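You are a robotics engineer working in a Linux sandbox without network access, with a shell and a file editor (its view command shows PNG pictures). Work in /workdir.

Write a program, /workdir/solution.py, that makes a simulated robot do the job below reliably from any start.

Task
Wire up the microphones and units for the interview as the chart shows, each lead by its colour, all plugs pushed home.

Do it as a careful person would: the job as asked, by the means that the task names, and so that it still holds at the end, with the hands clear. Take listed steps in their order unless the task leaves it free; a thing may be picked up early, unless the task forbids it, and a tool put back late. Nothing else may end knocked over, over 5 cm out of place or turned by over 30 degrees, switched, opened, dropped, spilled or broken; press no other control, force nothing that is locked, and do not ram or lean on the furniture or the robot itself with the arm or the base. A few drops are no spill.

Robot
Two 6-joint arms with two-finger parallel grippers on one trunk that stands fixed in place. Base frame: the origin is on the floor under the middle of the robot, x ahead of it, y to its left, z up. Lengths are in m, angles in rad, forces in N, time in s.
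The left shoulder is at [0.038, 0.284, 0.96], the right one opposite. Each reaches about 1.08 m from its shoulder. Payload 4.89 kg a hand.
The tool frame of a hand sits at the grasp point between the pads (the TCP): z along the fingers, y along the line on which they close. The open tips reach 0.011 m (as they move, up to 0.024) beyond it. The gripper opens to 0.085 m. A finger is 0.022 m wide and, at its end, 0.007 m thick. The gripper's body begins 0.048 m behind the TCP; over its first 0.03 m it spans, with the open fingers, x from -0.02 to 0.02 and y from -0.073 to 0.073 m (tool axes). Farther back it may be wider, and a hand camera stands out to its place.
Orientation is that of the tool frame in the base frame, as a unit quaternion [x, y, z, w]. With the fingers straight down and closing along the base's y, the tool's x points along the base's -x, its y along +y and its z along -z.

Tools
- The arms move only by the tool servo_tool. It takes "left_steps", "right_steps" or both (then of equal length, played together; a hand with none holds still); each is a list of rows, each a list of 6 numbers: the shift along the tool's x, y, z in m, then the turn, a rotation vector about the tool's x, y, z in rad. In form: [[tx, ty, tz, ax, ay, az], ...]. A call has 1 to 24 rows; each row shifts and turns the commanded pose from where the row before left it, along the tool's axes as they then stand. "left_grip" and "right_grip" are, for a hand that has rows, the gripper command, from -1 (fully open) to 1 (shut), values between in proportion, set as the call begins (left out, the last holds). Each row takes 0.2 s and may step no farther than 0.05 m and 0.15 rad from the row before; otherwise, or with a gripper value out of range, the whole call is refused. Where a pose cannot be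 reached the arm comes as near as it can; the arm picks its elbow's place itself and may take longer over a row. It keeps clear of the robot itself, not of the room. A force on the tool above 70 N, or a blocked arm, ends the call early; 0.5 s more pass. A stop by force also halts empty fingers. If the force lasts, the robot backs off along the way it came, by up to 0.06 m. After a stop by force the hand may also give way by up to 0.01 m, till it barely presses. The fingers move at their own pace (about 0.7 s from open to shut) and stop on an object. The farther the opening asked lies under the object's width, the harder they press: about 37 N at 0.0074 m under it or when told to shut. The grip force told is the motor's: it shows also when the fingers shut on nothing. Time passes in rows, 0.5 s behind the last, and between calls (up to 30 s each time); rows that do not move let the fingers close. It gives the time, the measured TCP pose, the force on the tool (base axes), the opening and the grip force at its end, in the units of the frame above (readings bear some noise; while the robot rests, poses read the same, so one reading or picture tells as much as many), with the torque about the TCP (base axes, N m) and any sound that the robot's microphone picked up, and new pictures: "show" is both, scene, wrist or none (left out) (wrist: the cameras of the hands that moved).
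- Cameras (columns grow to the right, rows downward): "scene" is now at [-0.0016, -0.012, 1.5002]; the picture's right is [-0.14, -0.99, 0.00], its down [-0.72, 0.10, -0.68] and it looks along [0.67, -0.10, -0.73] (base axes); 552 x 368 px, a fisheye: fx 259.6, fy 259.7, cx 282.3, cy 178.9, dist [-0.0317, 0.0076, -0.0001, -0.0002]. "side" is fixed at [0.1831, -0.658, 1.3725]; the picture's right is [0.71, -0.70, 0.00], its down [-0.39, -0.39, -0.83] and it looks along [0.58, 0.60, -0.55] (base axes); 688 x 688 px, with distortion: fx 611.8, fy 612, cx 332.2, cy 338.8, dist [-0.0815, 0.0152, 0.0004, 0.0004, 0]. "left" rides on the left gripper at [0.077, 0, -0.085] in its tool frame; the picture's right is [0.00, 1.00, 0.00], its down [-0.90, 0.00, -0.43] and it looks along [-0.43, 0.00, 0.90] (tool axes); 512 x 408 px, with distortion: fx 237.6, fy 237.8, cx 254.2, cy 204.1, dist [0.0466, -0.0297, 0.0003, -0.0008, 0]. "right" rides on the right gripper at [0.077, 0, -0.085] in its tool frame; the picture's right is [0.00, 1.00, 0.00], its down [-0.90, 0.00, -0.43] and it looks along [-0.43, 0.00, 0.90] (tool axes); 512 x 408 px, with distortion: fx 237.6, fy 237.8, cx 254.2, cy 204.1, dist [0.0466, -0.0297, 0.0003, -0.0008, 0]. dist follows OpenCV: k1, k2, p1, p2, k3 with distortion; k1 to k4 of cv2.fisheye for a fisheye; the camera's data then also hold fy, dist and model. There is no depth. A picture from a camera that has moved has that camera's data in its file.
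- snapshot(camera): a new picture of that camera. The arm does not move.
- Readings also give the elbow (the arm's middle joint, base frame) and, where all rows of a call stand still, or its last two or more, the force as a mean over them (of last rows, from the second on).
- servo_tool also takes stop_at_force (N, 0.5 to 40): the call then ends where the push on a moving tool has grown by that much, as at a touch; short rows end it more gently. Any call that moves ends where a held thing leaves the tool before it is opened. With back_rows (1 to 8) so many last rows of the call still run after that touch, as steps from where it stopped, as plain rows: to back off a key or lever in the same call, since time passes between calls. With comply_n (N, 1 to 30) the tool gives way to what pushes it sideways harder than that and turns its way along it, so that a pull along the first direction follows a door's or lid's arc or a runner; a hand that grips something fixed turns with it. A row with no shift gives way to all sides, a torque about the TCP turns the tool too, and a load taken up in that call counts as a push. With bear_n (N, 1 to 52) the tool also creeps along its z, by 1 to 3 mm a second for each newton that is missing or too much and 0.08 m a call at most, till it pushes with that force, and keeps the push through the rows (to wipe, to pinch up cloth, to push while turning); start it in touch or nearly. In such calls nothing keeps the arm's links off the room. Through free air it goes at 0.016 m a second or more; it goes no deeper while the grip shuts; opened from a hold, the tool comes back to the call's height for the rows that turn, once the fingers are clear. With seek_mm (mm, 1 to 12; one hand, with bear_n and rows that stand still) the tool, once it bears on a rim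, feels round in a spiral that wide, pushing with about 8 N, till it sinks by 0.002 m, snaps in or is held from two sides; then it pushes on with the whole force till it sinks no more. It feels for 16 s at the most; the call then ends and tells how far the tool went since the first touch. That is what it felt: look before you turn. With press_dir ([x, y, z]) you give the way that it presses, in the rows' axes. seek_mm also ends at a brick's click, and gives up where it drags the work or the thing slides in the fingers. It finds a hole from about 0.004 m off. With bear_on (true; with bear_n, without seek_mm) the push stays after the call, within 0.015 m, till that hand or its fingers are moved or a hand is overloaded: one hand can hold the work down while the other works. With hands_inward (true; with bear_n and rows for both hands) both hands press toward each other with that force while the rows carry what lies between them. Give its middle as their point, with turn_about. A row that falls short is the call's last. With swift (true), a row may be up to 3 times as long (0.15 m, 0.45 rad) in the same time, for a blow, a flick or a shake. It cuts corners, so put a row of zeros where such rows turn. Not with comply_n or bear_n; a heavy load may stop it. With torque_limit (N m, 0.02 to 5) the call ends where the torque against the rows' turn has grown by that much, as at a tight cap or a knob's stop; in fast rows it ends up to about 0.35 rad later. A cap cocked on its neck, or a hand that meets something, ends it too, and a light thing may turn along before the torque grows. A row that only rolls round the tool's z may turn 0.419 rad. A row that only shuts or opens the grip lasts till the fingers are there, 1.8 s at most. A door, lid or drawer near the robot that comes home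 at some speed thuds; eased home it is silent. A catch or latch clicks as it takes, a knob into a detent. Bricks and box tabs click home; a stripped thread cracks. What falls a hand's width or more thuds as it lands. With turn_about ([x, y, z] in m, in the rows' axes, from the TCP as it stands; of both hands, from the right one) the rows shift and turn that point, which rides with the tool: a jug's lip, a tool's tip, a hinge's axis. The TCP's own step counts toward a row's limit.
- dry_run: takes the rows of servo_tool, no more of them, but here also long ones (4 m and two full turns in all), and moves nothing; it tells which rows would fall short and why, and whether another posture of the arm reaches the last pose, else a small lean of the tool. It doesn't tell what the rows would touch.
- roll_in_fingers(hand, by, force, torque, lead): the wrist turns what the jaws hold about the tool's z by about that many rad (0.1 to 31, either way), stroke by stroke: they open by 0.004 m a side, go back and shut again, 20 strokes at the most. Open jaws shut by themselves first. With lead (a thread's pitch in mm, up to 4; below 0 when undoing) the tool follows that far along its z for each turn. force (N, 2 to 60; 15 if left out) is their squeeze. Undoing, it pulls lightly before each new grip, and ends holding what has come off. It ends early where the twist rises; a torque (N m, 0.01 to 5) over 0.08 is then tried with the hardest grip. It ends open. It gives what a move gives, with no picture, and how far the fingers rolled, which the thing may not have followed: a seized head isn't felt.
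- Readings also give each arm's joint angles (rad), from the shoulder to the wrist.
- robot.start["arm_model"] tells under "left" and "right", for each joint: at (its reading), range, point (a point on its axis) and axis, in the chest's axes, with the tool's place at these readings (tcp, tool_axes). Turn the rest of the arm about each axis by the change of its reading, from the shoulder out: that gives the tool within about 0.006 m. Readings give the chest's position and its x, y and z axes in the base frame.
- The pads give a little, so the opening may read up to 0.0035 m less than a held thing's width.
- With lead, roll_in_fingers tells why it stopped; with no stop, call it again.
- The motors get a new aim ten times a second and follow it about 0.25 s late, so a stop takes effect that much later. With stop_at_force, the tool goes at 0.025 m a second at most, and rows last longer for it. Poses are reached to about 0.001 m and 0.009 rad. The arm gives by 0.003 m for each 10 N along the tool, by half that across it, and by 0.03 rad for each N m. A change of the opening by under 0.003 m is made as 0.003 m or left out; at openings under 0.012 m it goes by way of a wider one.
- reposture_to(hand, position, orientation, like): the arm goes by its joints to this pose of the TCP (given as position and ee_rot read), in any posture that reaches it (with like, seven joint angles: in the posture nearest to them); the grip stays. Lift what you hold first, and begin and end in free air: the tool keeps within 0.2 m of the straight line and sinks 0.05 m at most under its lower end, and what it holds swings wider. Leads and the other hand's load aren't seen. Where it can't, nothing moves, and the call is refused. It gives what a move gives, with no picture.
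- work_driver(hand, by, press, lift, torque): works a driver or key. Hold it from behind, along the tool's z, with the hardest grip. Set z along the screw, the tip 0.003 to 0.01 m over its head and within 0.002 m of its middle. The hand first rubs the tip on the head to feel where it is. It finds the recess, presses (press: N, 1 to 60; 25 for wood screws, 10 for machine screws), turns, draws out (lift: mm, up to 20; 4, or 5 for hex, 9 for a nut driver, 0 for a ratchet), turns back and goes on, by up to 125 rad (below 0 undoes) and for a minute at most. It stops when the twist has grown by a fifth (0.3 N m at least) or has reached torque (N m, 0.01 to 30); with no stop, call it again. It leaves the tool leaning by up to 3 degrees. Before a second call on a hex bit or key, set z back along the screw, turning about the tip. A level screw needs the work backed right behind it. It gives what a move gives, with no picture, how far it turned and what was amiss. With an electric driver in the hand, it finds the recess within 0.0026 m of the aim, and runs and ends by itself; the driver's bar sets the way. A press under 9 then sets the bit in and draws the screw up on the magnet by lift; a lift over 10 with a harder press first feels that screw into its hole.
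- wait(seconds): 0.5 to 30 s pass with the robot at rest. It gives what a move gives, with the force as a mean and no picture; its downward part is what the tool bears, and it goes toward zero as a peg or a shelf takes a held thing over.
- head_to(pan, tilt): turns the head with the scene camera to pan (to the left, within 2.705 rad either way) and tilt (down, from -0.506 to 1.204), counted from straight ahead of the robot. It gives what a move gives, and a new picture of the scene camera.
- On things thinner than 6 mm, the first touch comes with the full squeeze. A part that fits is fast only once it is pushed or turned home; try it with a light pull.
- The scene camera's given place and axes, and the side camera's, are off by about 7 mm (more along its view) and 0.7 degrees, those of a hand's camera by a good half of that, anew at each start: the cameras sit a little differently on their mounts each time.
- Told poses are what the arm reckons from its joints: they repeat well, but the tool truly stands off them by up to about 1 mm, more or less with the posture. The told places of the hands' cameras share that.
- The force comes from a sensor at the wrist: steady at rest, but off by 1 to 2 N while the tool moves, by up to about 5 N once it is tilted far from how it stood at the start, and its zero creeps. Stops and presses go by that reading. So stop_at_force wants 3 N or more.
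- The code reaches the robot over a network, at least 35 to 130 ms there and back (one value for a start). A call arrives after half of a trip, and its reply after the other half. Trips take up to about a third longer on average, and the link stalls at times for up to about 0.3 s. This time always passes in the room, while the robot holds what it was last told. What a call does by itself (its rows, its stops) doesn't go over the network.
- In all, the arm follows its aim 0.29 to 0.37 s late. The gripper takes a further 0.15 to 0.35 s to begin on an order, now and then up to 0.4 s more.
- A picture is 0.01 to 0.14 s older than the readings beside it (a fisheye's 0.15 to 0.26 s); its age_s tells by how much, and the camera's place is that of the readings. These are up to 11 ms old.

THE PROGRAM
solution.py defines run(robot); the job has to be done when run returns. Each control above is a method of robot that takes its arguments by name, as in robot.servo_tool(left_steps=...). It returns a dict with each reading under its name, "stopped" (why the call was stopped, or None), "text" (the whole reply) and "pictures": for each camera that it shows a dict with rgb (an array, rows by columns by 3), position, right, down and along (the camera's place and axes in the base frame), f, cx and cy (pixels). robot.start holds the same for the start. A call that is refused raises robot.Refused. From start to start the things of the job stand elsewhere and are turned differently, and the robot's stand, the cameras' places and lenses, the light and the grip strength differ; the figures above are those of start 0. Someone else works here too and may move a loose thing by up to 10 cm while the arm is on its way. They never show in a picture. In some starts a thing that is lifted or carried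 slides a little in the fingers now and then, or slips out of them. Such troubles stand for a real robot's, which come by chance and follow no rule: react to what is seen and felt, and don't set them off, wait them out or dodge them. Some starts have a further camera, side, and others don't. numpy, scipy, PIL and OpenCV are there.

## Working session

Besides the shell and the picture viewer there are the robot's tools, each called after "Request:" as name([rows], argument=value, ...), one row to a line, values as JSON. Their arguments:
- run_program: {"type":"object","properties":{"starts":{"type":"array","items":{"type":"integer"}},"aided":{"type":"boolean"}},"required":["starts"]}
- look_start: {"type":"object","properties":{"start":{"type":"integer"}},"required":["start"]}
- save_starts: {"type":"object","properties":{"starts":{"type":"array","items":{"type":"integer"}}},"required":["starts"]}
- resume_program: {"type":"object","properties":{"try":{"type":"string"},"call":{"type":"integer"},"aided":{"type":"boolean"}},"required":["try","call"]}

Start 0 reads:
time: 0.0
left_position: [0.5201, 0.2087, 1.0929]
left_ee_rot: [0.0, 1.0, 0.0, 0.0]
left_force: [0.0, 0.0, 0.0]
left_torque: [0.0, 0.0, 0.0]
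left_finger_gap: 0.0851
left_grasp_force: 0.0
left_joint angles: [0.162, -0.002, 0.0, 1.7, 1.698, 1.571, 0.162]
left_elbow: [0.058, 0.4129, 1.385]
right_position: [0.5765, -0.2756, 1.0689]
right_ee_rot: [0.0, 1.0, 0.0, 0.0]
right_force: [0.0, 0.0, 0.0]
right_torque: [0.0, 0.0, 0.0]
right_finger_gap: 0.0851
right_grasp_force: 0.1
right_joint angles: [0.019, 0.08, 0.0, 1.677, 1.758, 1.571, 0.019]
right_elbow: [0.0941, -0.4119, 1.3842]
chest position: [0.0, 0.0, 0.9599]
chest axes: [[1.0, 0.0, 0.0], [0.0, 1.0, 0.0], [0.0, 0.0, 1.0]]
head pan, tilt: [-0.141, 0.82]
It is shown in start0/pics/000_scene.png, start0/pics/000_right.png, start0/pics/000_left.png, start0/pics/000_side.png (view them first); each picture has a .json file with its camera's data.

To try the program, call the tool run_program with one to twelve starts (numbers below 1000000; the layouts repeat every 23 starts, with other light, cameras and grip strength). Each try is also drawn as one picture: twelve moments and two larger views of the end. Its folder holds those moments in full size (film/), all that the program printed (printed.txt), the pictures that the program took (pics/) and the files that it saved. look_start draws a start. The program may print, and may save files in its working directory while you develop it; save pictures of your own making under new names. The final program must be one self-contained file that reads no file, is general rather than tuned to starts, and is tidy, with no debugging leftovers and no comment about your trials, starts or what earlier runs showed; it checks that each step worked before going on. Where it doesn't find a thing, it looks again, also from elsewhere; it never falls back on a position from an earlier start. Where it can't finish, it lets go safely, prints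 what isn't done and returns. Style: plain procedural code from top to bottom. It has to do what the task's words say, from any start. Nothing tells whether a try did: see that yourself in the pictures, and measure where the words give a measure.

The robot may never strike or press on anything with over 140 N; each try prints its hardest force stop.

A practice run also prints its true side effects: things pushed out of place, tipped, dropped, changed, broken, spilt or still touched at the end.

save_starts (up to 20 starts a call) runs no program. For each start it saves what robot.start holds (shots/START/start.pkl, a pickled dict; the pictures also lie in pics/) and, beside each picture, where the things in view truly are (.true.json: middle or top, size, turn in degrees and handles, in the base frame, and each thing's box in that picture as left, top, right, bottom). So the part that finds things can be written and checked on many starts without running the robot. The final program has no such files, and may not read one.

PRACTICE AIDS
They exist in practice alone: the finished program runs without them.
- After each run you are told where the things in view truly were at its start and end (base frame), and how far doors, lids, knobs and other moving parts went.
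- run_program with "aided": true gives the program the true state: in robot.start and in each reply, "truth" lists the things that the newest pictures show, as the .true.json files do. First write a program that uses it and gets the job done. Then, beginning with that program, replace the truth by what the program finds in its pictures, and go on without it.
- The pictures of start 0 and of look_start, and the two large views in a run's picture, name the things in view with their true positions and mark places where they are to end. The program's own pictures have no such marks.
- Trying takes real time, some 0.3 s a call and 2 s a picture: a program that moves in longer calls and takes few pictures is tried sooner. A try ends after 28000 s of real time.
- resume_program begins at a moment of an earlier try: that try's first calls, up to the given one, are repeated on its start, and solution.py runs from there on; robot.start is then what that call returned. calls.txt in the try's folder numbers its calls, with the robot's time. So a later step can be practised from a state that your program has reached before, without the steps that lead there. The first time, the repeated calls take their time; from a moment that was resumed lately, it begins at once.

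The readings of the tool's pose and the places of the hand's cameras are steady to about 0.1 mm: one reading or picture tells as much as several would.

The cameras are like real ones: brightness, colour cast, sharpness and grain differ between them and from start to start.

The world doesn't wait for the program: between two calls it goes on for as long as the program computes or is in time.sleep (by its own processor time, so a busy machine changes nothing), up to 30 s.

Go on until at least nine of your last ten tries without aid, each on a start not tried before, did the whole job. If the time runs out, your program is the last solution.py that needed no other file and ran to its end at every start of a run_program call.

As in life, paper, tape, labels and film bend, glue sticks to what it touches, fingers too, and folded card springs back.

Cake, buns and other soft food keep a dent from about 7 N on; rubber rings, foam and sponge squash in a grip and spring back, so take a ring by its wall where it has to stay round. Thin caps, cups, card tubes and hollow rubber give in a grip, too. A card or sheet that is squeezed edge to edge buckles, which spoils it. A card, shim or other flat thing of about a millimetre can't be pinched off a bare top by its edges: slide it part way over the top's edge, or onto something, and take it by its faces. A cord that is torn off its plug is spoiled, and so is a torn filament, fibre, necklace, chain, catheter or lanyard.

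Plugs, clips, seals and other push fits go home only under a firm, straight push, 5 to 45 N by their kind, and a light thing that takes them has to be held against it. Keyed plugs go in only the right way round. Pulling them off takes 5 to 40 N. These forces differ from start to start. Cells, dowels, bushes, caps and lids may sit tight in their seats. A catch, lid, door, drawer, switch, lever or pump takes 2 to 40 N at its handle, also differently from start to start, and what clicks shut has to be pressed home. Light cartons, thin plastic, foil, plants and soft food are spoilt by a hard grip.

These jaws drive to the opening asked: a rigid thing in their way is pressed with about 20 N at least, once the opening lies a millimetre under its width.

```bash
cd /workdir && ls -laR . | head -50 && cat start0/pics/*.json && nproc && free -g && python3 -c "import cv2, numpy, scipy; print(cv2.__version__, numpy.__version__, scipy.__version__)"
```

```text
.:
total 16
drwxr-xr-x  4 agent agent 4096 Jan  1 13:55 .
drwxr-xr-x 22 root  root  4096 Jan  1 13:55 ..
drwxr-xr-x  2 agent agent 4096 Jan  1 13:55 pics
drwxr-xr-x  3 agent agent 4096 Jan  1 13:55 start0

./pics:
total 8
drwxr-xr-x 2 agent agent 4096 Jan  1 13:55 .
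drwxr-xr-x 4 agent agent 4096 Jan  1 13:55 ..

./start0:
total 12
drwxr-xr-x 3 agent agent 4096 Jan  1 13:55 .
drwxr-xr-x 4 agent agent 4096 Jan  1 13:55 ..
drwxr-xr-x 2 agent agent 4096 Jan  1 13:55 pics

./start0/pics:
total 1584
drwxr-xr-x 2 agent agent   4096 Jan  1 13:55 .
drwxr-xr-x 3 agent agent   4096 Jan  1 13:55 ..
-rw-r--r-- 1 agent agent    272 Jan  1  1970 000_left.json
-rw-r--r-- 1 agent agent 323513 Jan  1  1970 000_left.png
-rw-r--r-- 1 agent agent    274 Jan  1  1970 000_right.json
-rw-r--r-- 1 agent agent 318340 Jan  1  1970 000_right.png
-rw-r--r-- 1 agent agent    278 Jan  1  1970 000_scene.json
-rw-r--r-- 1 agent agent 314278 Jan  1  1970 000_scene.png
-rw-r--r-- 1 agent agent    276 Jan  1  1970 000_side.json
-rw-r--r-- 1 agent agent 636122 Jan  1  1970 000_side.png
{"position": [0.4435, 0.2087, 1.1772], "right": [-0.0004, 1.0, -0.0002], "down": [0.9031, 0.0004, 0.4296], "along": [0.4296, 0.0, -0.9031], "f": 237.6, "cx": 254.2, "cy": 204.1, "fy": 237.8, "dist": [0.0466, -0.0297, 0.0003, -0.0008, 0], "model": "radial", "age_s": 0.046}{"position": [0.4994, -0.275, 1.1543], "right": [-0.0006, 1.0, 0.0004], "down": [0.9026, 0.0004, 0.4304], "along": [0.4304, 0.0006, -0.9026], "f": 237.6, "cx": 254.2, "cy": 204.1, "fy": 237.8, "dist": [0.0466, -0.0297, 0.0003, -0.0008, 0], "model": "radial", "age_s": 0.034}{"position": [-0.0016, -0.012, 1.5002], "right": [-0.1402, -0.9901, 0.0], "down": [-0.7245, 0.1026, -0.6816], "along": [0.6749, -0.0956, -0.7317], "f": 259.6, "cx": 282.3, "cy": 178.9, "fy": 259.7, "dist": [-0.0317, 0.0076, -0.0001, -0.0002], "model": "fisheye", "age_s": 0.188}{"position": [0.1831, -0.658, 1.3725], "right": [0.7138, -0.7004, 0.0], "down": [-0.3867, -0.3941, -0.8338], "along": [0.5839, 0.5951, -0.5521], "f": 611.8, "cx": 332.2, "cy": 338.8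, "fy": 612.0, "dist": [-0.0815, 0.0152, 0.0004, 0.0004, 0], "model": "radial", "age_s": 0.022}2
               total        used        free      shared  buff/cache   available
Mem:               3           0           3           0           0           3
Swap:              0           0           0
4.12.0 2.3.5 1.16.1
```

View /workdir/start0/pics/000_scene.png

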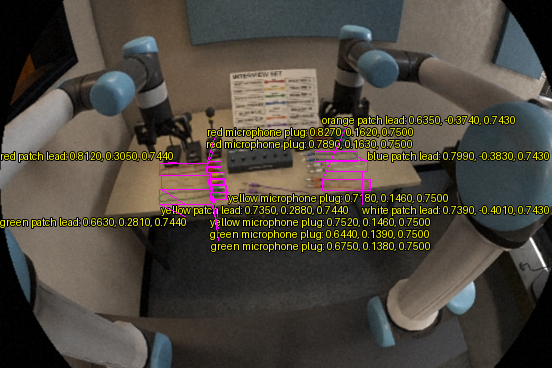

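View /workdir/start0/pics/000_right.png

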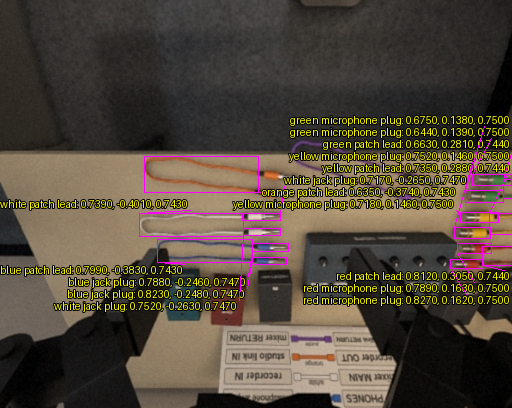

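View /workdir/start0/pics/000_left.png

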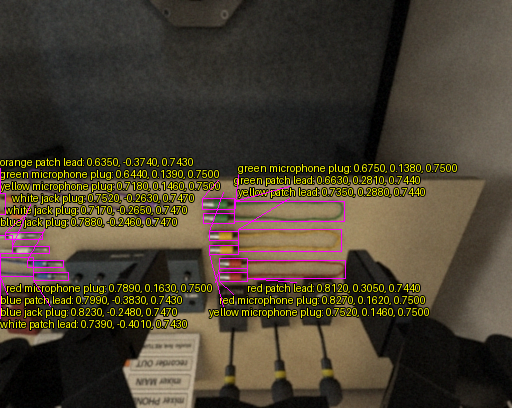

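View /workdir/start0/pics/000_side.png

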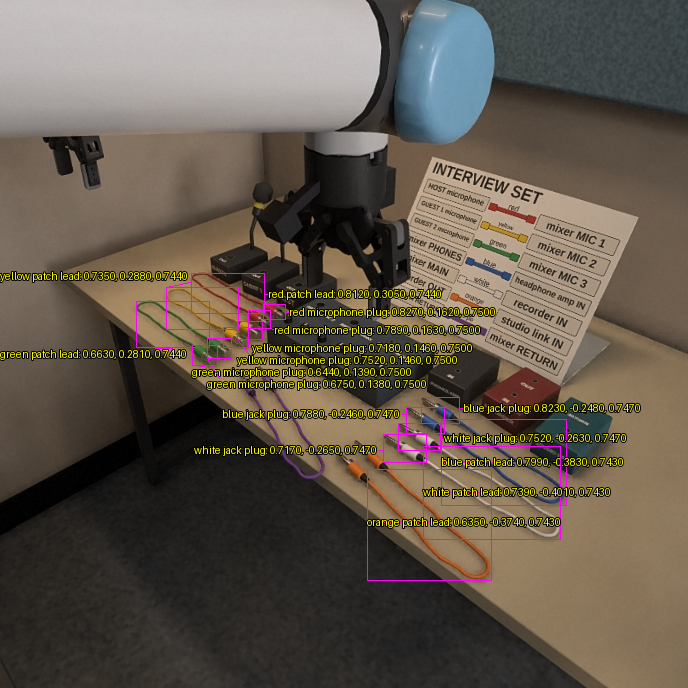

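Request:
save_starts(starts=[0,1,2,3,4,5,6,7,8,9,10,11,12,13,14,15,16,17,18,19])

```text
shots/0: start.pkl, pics/000_scene.true.json, pics/000_right.true.json, pics/000_left.true.json, pics/000_side.true.json
shots/1: start.pkl, pics/000_scene.true.json, pics/000_right.true.json, pics/000_left.true.json, pics/000_side.true.json
shots/2: start.pkl, pics/000_scene.true.json, pics/000_right.true.json, pics/000_left.true.json, pics/000_side.true.json
shots/3: start.pkl, pics/000_scene.true.json, pics/000_right.true.json, pics/000_left.true.json, pics/000_side.true.json
shots/4: start.pkl, pics/000_scene.true.json, pics/000_right.true.json, pics/000_left.true.json, pics/000_side.true.json
shots/5: start.pkl, pics/000_scene.true.json, pics/000_right.true.json, pics/000_left.true.json, pics/000_side.true.json
shots/6: start.pkl, pics/000_scene.true.json, pics/000_right.true.json, pics/000_left.true.json, pics/000_side.true.json
shots/7: start.pkl, pics/000_scene.true.json, pics/000_right.true.json, pics/000_left.true.json, pics/000_side.true.json
shots/8: start.pkl, pics/000_scene.true.json, pics/000_right.true.json, pics/000_left.true.json, pics/000_side.true.json
shots/9: start.pkl, pics/000_scene.true.json, pics/000_right.true.json, pics/000_left.true.json, pics/000_side.true.json
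shots/10: start.pkl, pics/000_scene.true.json, pics/000_right.true.json, pics/000_left.true.json, pics/000_side.true.json
shots/11: start.pkl, pics/000_scene.true.json, pics/000_right.true.json, pics/000_left.true.json, pics/000_side.true.json
shots/12: start.pkl, pics/000_scene.true.json, pics/000_right.true.json, pics/000_left.true.json, pics/000_side.true.json
shots/13: start.pkl, pics/000_scene.true.json, pics/000_right.true.json, pics/000_left.true.json, pics/000_side.true.json
shots/14: start.pkl, pics/000_scene.true.json, pics/000_right.true.json, pics/000_left.true.json, pics/000_side.true.json
shots/15: start.pkl, pics/000_scene.true.json, pics/000_right.true.json, pics/000_left.true.json, pics/000_side.true.json
shots/16: start.pkl, pics/000_scene.true.json, pics/000_right.true.json, pics/000_left.true.json, pics/000_side.true.json
shots/17: start.pkl, pics/000_scene.true.json, pics/000_right.true.json, pics/000_left.true.json, pics/000_side.true.json
shots/18: start.pkl, pics/000_scene.true.json, pics/000_right.true.json, pics/000_left.true.json, pics/000_side.true.json
shots/19: start.pkl, pics/000_scene.true.json, pics/000_right.true.json, pics/000_left.true.json, pics/000_side.true.json
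```

Request:
save_starts(starts=[20,21,22,23,24,25])

```text
shots/20: start.pkl, pics/000_scene.true.json, pics/000_right.true.json, pics/000_left.true.json, pics/000_side.true.json
shots/21: start.pkl, pics/000_scene.true.json, pics/000_right.true.json, pics/000_left.true.json, pics/000_side.true.json
shots/22: start.pkl, pics/000_scene.true.json, pics/000_right.true.json, pics/000_left.true.json, pics/000_side.true.json
shots/23: start.pkl, pics/000_scene.true.json, pics/000_right.true.json, pics/000_left.true.json, pics/000_side.true.json
shots/24: start.pkl, pics/000_scene.true.json, pics/000_right.true.json, pics/000_left.true.json, pics/000_side.true.json
shots/25: start.pkl, pics/000_scene.true.json, pics/000_right.true.json, pics/000_left.true.json, pics/000_side.true.json
```

```bash
cd /workdir && ls -R shots/0 && cat shots/0/pics/000_side.true.json | head -c 6000; echo; python3 -c "
import pickle
d=pickle.load(open('shots/0/start.pkl','rb'))
for k,v in d.items():
    if k=='pictures':
        for c,p in v.items(): print(c,{a:(b if a!='rgb' else b.shape) for a,b in p.items()})
    else: print(k, v)
"
```

```text
shots/0:
pics
start.pkl

shots/0/pics:
000_left.json
000_left.png
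000_left.true.json
000_right.json
000_right.png
000_right.true.json
000_scene.json
000_scene.png
000_scene.true.json
000_side.json
000_side.png
000_side.true.json
{"time_s": 0.0, "things": [{"name": "red patch lead", "centre": [0.812, 0.305, 0.744], "corners": [[0.826, 0.411, 0.742], [0.802, 0.412, 0.742], [0.789, 0.191, 0.749], [0.828, 0.19, 0.749]], "top_z": 0.75, "box": [191, 273, 264, 313]}, {"name": "red microphone plug", "centre": [0.789, 0.163, 0.75], "size": [0.02, 0.02, 0.061], "yaw": 179.0, "tilt": 90, "foot_top_z": [0.738, 0.761], "box": [248, 310, 270, 328]}, {"name": "red microphone plug", "centre": [0.827, 0.162, 0.75], "size": [0.02, 0.02, 0.061], "yaw": -1.0, "tilt": 90, "foot_top_z": [0.738, 0.761], "box": [263, 304, 285, 319]}, {"name": "yellow patch lead", "centre": [0.735, 0.288, 0.744], "corners": [[0.753, 0.385, 0.742], [0.723, 0.388, 0.742], [0.718, 0.174, 0.75], [0.752, 0.174, 0.75]], "top_z": 0.75, "box": [166, 287, 238, 329]}, {"name": "yellow microphone plug", "centre": [0.718, 0.146, 0.75], "size": [0.02, 0.02, 0.061], "yaw": 0.0, "tilt": 90, "foot_top_z": [0.74, 0.76], "box": [223, 327, 248, 347]}, {"name": "yellow microphone plug", "centre": [0.752, 0.146, 0.75], "size": [0.02, 0.02, 0.061], "yaw": -180.0, "tilt": 90, "foot_top_z": [0.74, 0.76], "box": [237, 321, 262, 339]}, {"name": "green patch lead", "centre": [0.663, 0.281, 0.744], "corners": [[0.679, 0.381, 0.742], [0.65, 0.384, 0.742], [0.645, 0.167, 0.749], [0.676, 0.167, 0.749]], "top_z": 0.75, "box": [136, 301, 209, 347]}, {"name": "green microphone plug", "centre": [0.644, 0.139, 0.75], "size": [0.02, 0.02, 0.061], "yaw": -1.0, "tilt": 90, "foot_top_z": [0.738, 0.761], "box": [192, 345, 217, 365]}, {"name": "green microphone plug", "centre": [0.675, 0.138, 0.75], "size": [0.02, 0.02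, 0.061], "yaw": 179.0, "tilt": 90, "foot_top_z": [0.738, 0.761], "box": [207, 338, 231, 358]}, {"name": "blue patch lead", "centre": [0.799, -0.383, 0.743], "corners": [[0.786, -0.281, 0.747], [0.78, -0.468, 0.742], [0.811, -0.47, 0.742], [0.821, -0.283, 0.747]], "top_z": 0.747, "box": [441, 419, 566, 505]}, {"name": "blue jack plug", "centre": [0.788, -0.246, 0.747], "size": [0.014, 0.014, 0.074], "yaw": -3.0, "tilt": 90, "foot_top_z": [0.74, 0.754], "box": [406, 407, 444, 433]}, {"name": "blue jack plug", "centre": [0.823, -0.248, 0.747], "size": [0.014, 0.014, 0.074], "yaw": 176.0, "tilt": 90, "foot_top_z": [0.74, 0.754], "box": [421, 397, 459, 423]}, {"name": "white patch lead", "centre": [0.739, -0.401, 0.743], "corners": [[0.753, -0.298, 0.747], [0.718, -0.3, 0.747], [0.727, -0.495, 0.742], [0.756, -0.492, 0.742]], "top_z": 0.747, "box": [423, 446, 560, 539]}, {"name": "white jack plug", "centre": [0.717, -0.265, 0.747], "size": [0.014, 0.014, 0.074], "yaw": -179.0, "tilt": 90, "foot_top_z": [0.74, 0.754], "box": [383, 434, 426, 462]}, {"name": "white jack plug", "centre": [0.752, -0.263, 0.747], "size": [0.014, 0.014, 0.074], "yaw": 2.0, "tilt": 90, "foot_top_z": [0.74, 0.754], "box": [398, 423, 440, 450]}, {"name": "orange patch lead", "centre": [0.635, -0.374, 0.743], "corners": [[0.631, -0.27, 0.747], [0.61, -0.461, 0.742], [0.635, -0.466, 0.742], [0.666, -0.275, 0.747]], "top_z": 0.747, "box": [367, 469, 491, 580]}]}
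stopped None
text time: 0.0
left_position: [0.5201, 0.2087, 1.0929]
left_ee_rot: [0.0, 1.0, 0.0, 0.0]
left_force: [0.0, 0.0, 0.0]
left_torque: [0.0, 0.0, 0.0]
left_finger_gap: 0.0851
left_grasp_force: 0.0
left_joint angles: [0.162, -0.002, 0.0, 1.7, 1.698, 1.571, 0.162]
left_elbow: [0.058, 0.4129, 1.385]
right_position: [0.5765, -0.2756, 1.0689]
right_ee_rot: [0.0, 1.0, 0.0, 0.0]
right_force: [0.0, 0.0, 0.0]
right_torque: [0.0, 0.0, 0.0]
right_finger_gap: 0.0851
right_grasp_force: 0.1
right_joint angles: [0.019, 0.08, 0.0, 1.677, 1.758, 1.571, 0.019]
right_elbow: [0.0941, -0.4119, 1.3842]
chest position: [0.0, 0.0, 0.9599]
chest axes: [[1.0, 0.0, 0.0], [0.0, 1.0, 0.0], [0.0, 0.0, 1.0]]
head pan, tilt: [-0.141, 0.82]
time 0.0
left_position [0.5201, 0.2087, 1.0929]
left_ee_rot [0.0, 1.0, 0.0, 0.0]
left_force [0.0, 0.0, 0.0]
left_torque [0.0, 0.0, 0.0]
left_finger_gap 0.0851
left_grasp_force 0.0
left_joint angles [0.162, -0.002, 0.0, 1.7, 1.698, 1.571, 0.162]
left_elbow [0.058, 0.4129, 1.385]
right_position [0.5765, -0.2756, 1.0689]
right_ee_rot [0.0, 1.0, 0.0, 0.0]
right_force [0.0, 0.0, 0.0]
right_torque [0.0, 0.0, 0.0]
right_finger_gap 0.0851
right_grasp_force 0.1
right_joint angles [0.019, 0.08, 0.0, 1.677, 1.758, 1.571, 0.019]
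right_elbow [0.0941, -0.4119, 1.3842]
chest position [0.0, 0.0, 0.9599]
chest axes [[1.0, 0.0, 0.0], [0.0, 1.0, 0.0], [0.0, 0.0, 1.0]]
head pan, tilt [-0.141, 0.82]
scene {'position': array([-0.0016, -0.012 ,  1.5002]), 'right': array([-0.1402, -0.9901,  0.    ]), 'down': array([-0.7245,  0.1026, -0.6816]), 'along': array([ 0.6749, -0.0956, -0.7317]), 'f': 259.6, 'cx': 282.3, 'cy': 178.9, 'fy': 259.7, 'dist': array([-0.0317,  0.0076, -0.0001, -0.0002]), 'model': 'fisheye', 'age_s': 0.188, 'rgb': (368, 552, 3)}
right {'position': array([ 0.4994, -0.275 ,  1.1543]), 'right': array([-6.e-04,  1.e+00,  4.e-04]), 'down': array([9.026e-01, 4.000e-04, 4.304e-01]), 'along': array([ 4.304e-01,  6.000e-04, -9.026e-01]), 'f': 237.6, 'cx': 254.2, 'cy': 204.1, 'fy': 237.8, 'dist': array([ 0.0466, -0.0297,  0.0003, -0.0008,  0.    ]), 'model': 'radial', 'age_s': 0.034, 'rgb': (408, 512, 3)}
left {'position': array([0.4435, 0.2087, 1.1772]), 'right': array([-4.e-04,  1.e+00, -2.e-04]), 'down': array([9.031e-01, 4.000e-04, 4.296e-01]), 'along': array([ 0.4296,  0.    , -0.9031]), 'f': 237.6, 'cx': 254.2, 'cy': 204.1, 'fy': 237.8, 'dist': array([ 0.0466, -0.0297,  0.0003, -0.0008,  0.    ]), 'model': 'radial', 'age_s': 0.046, 'rgb': (408, 512, 3)}
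side {'position': array([ 0.1831, -0.658 ,  1.3725]), 'right': array([ 0.7138, -0.7004,  0.    ]), 'down': array([-0.3867, -0.3941, -0.8338]), 'along': array([ 0.5839,  0.5951, -0.5521]), 'f': 611.8, 'cx': 332.2, 'cy': 338.8, 'fy': 612.0, 'dist': array([-0.0815,  0.0152,  0.0004,  0.0004,  0.    ]), 'model': 'radial', 'age_s': 0.022, 'rgb': (688, 688, 3)}
arm_model {'left': {'at': [0.16232, -0.00122, 0.0, 1.70013, 1.69855, 1.56992, 0.16232], 'range': [[-2.96706, 2.96706], [-1.65806, 1.95477], [0.0, 0.0], [0.03491, 2.86234], [-1.15192, 4.76475], [-2.96706, 2.96706], [-3.05433, 3.05433]], 'point': [[0.06, 0.42, 0.0], [0.0377, 0.2838, 0.0], [0.0377, 0.2838, 0.0], [0.0583, 0.4132, 0.425], [0.442, 0.3503, 0.375], [0.4215, 0.225, 0.375], [0.5201, 0.2088, 0.2749]], 'axis': [[0.0, 0.0, -1.0], [0.1616, 0.9869, 0.0], [0.0, 0.0, 0.0], [0.1616, 0.9869, 0.0], [-0.1616, -0.9869, 0.0], [0.9869, -0.1616, -0.0003], [0.0004, 0.0008, 1.0]], 'slides': [False, False, False, False, False, False, False], 'tcp': [0.5201, 0.2087, 0.1329], 'tool_axes': [[-1.0, 0.0, 0.0004], [0.0, 1.0, -0.0008], [-0.0004, -0.0008, -1.0]]}, 'right': {'at': [0.02007, 0.08011, 0.0, 1.67691, 1.75737, 1.57045, 0.0199], 'range': [[-2.96706, 2.96706], [-1.65806, 1.95477], [0.0, 0.0], [0.03491, 2.86234], [-1.15192, 4.76475], [-2.96706, 2.96706], [-3.05433, 3.05433]], 'point': [[0.06, -0.42, 0.0], [0.0572, -0.282, 0.0], [0.0572, -0.282, 0.0], [0.0939, -0.4123, 0.4236], [0.479, -0.4046, 0.351], [0.4765, -0.2776, 0.351], [0.5765, -0.2756, 0.2511]], 'axis': [[0.0, 0.0, 1.0], [-0.02, 0.9998, 0.0], [0.0, 0.0, 0.0], [-0.02, 0.9998, 0.0], [0.02, -0.9998, 0.0], [-0.9998, -0.02, -0.0002], [0.0002, 0.0003, -1.0]], 'slides': [False, False, False, False, False, False, False], 'tcp': [0.5765, -0.2756, 0.109], 'tool_axes': [[-1.0, -0.0001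, -0.0002], [-0.0001, 1.0, 0.0003], [0.0002, 0.0003, -1.0]]}}
```

View /workdir/shots/0/pics/000_side.png

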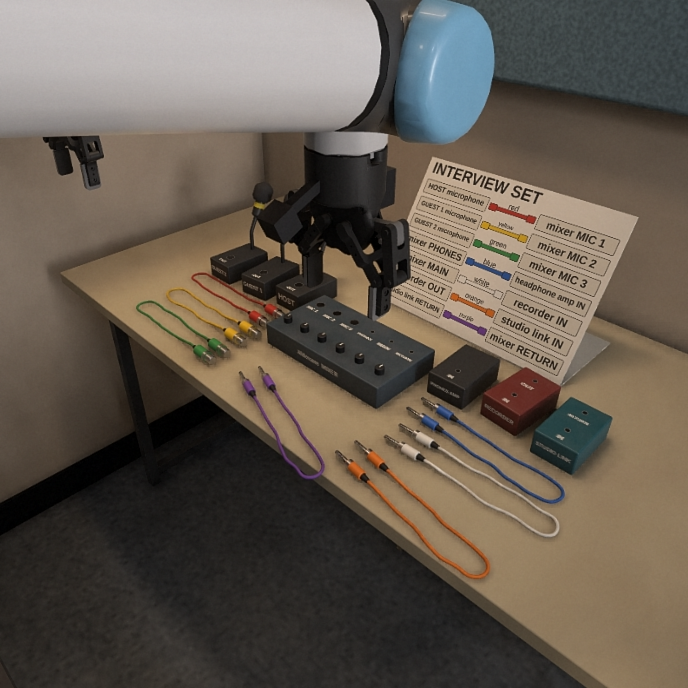

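```bash
cd /workdir && mkdir -p tmp && python3 -c "
import cv2, numpy as np
for g in range(0,24,6):
    ims=[]
    for s in range(g,g+6):
        im=cv2.imread(f'shots/{s}/pics/000_side.png')
        im=cv2.resize(im,(640,640)) if im is not None else np.zeros((640,640,3),np.uint8)
        cv2.putText(im,str(s),(10,30),0,1,(0,255,255),2)
        ims.append(im)
    cv2.imwrite(f'tmp/side{g}.png',np.vstack([np.hstack(ims[:3]),np.hstack(ims[3:])]))
"
```

```text
(no output)
```

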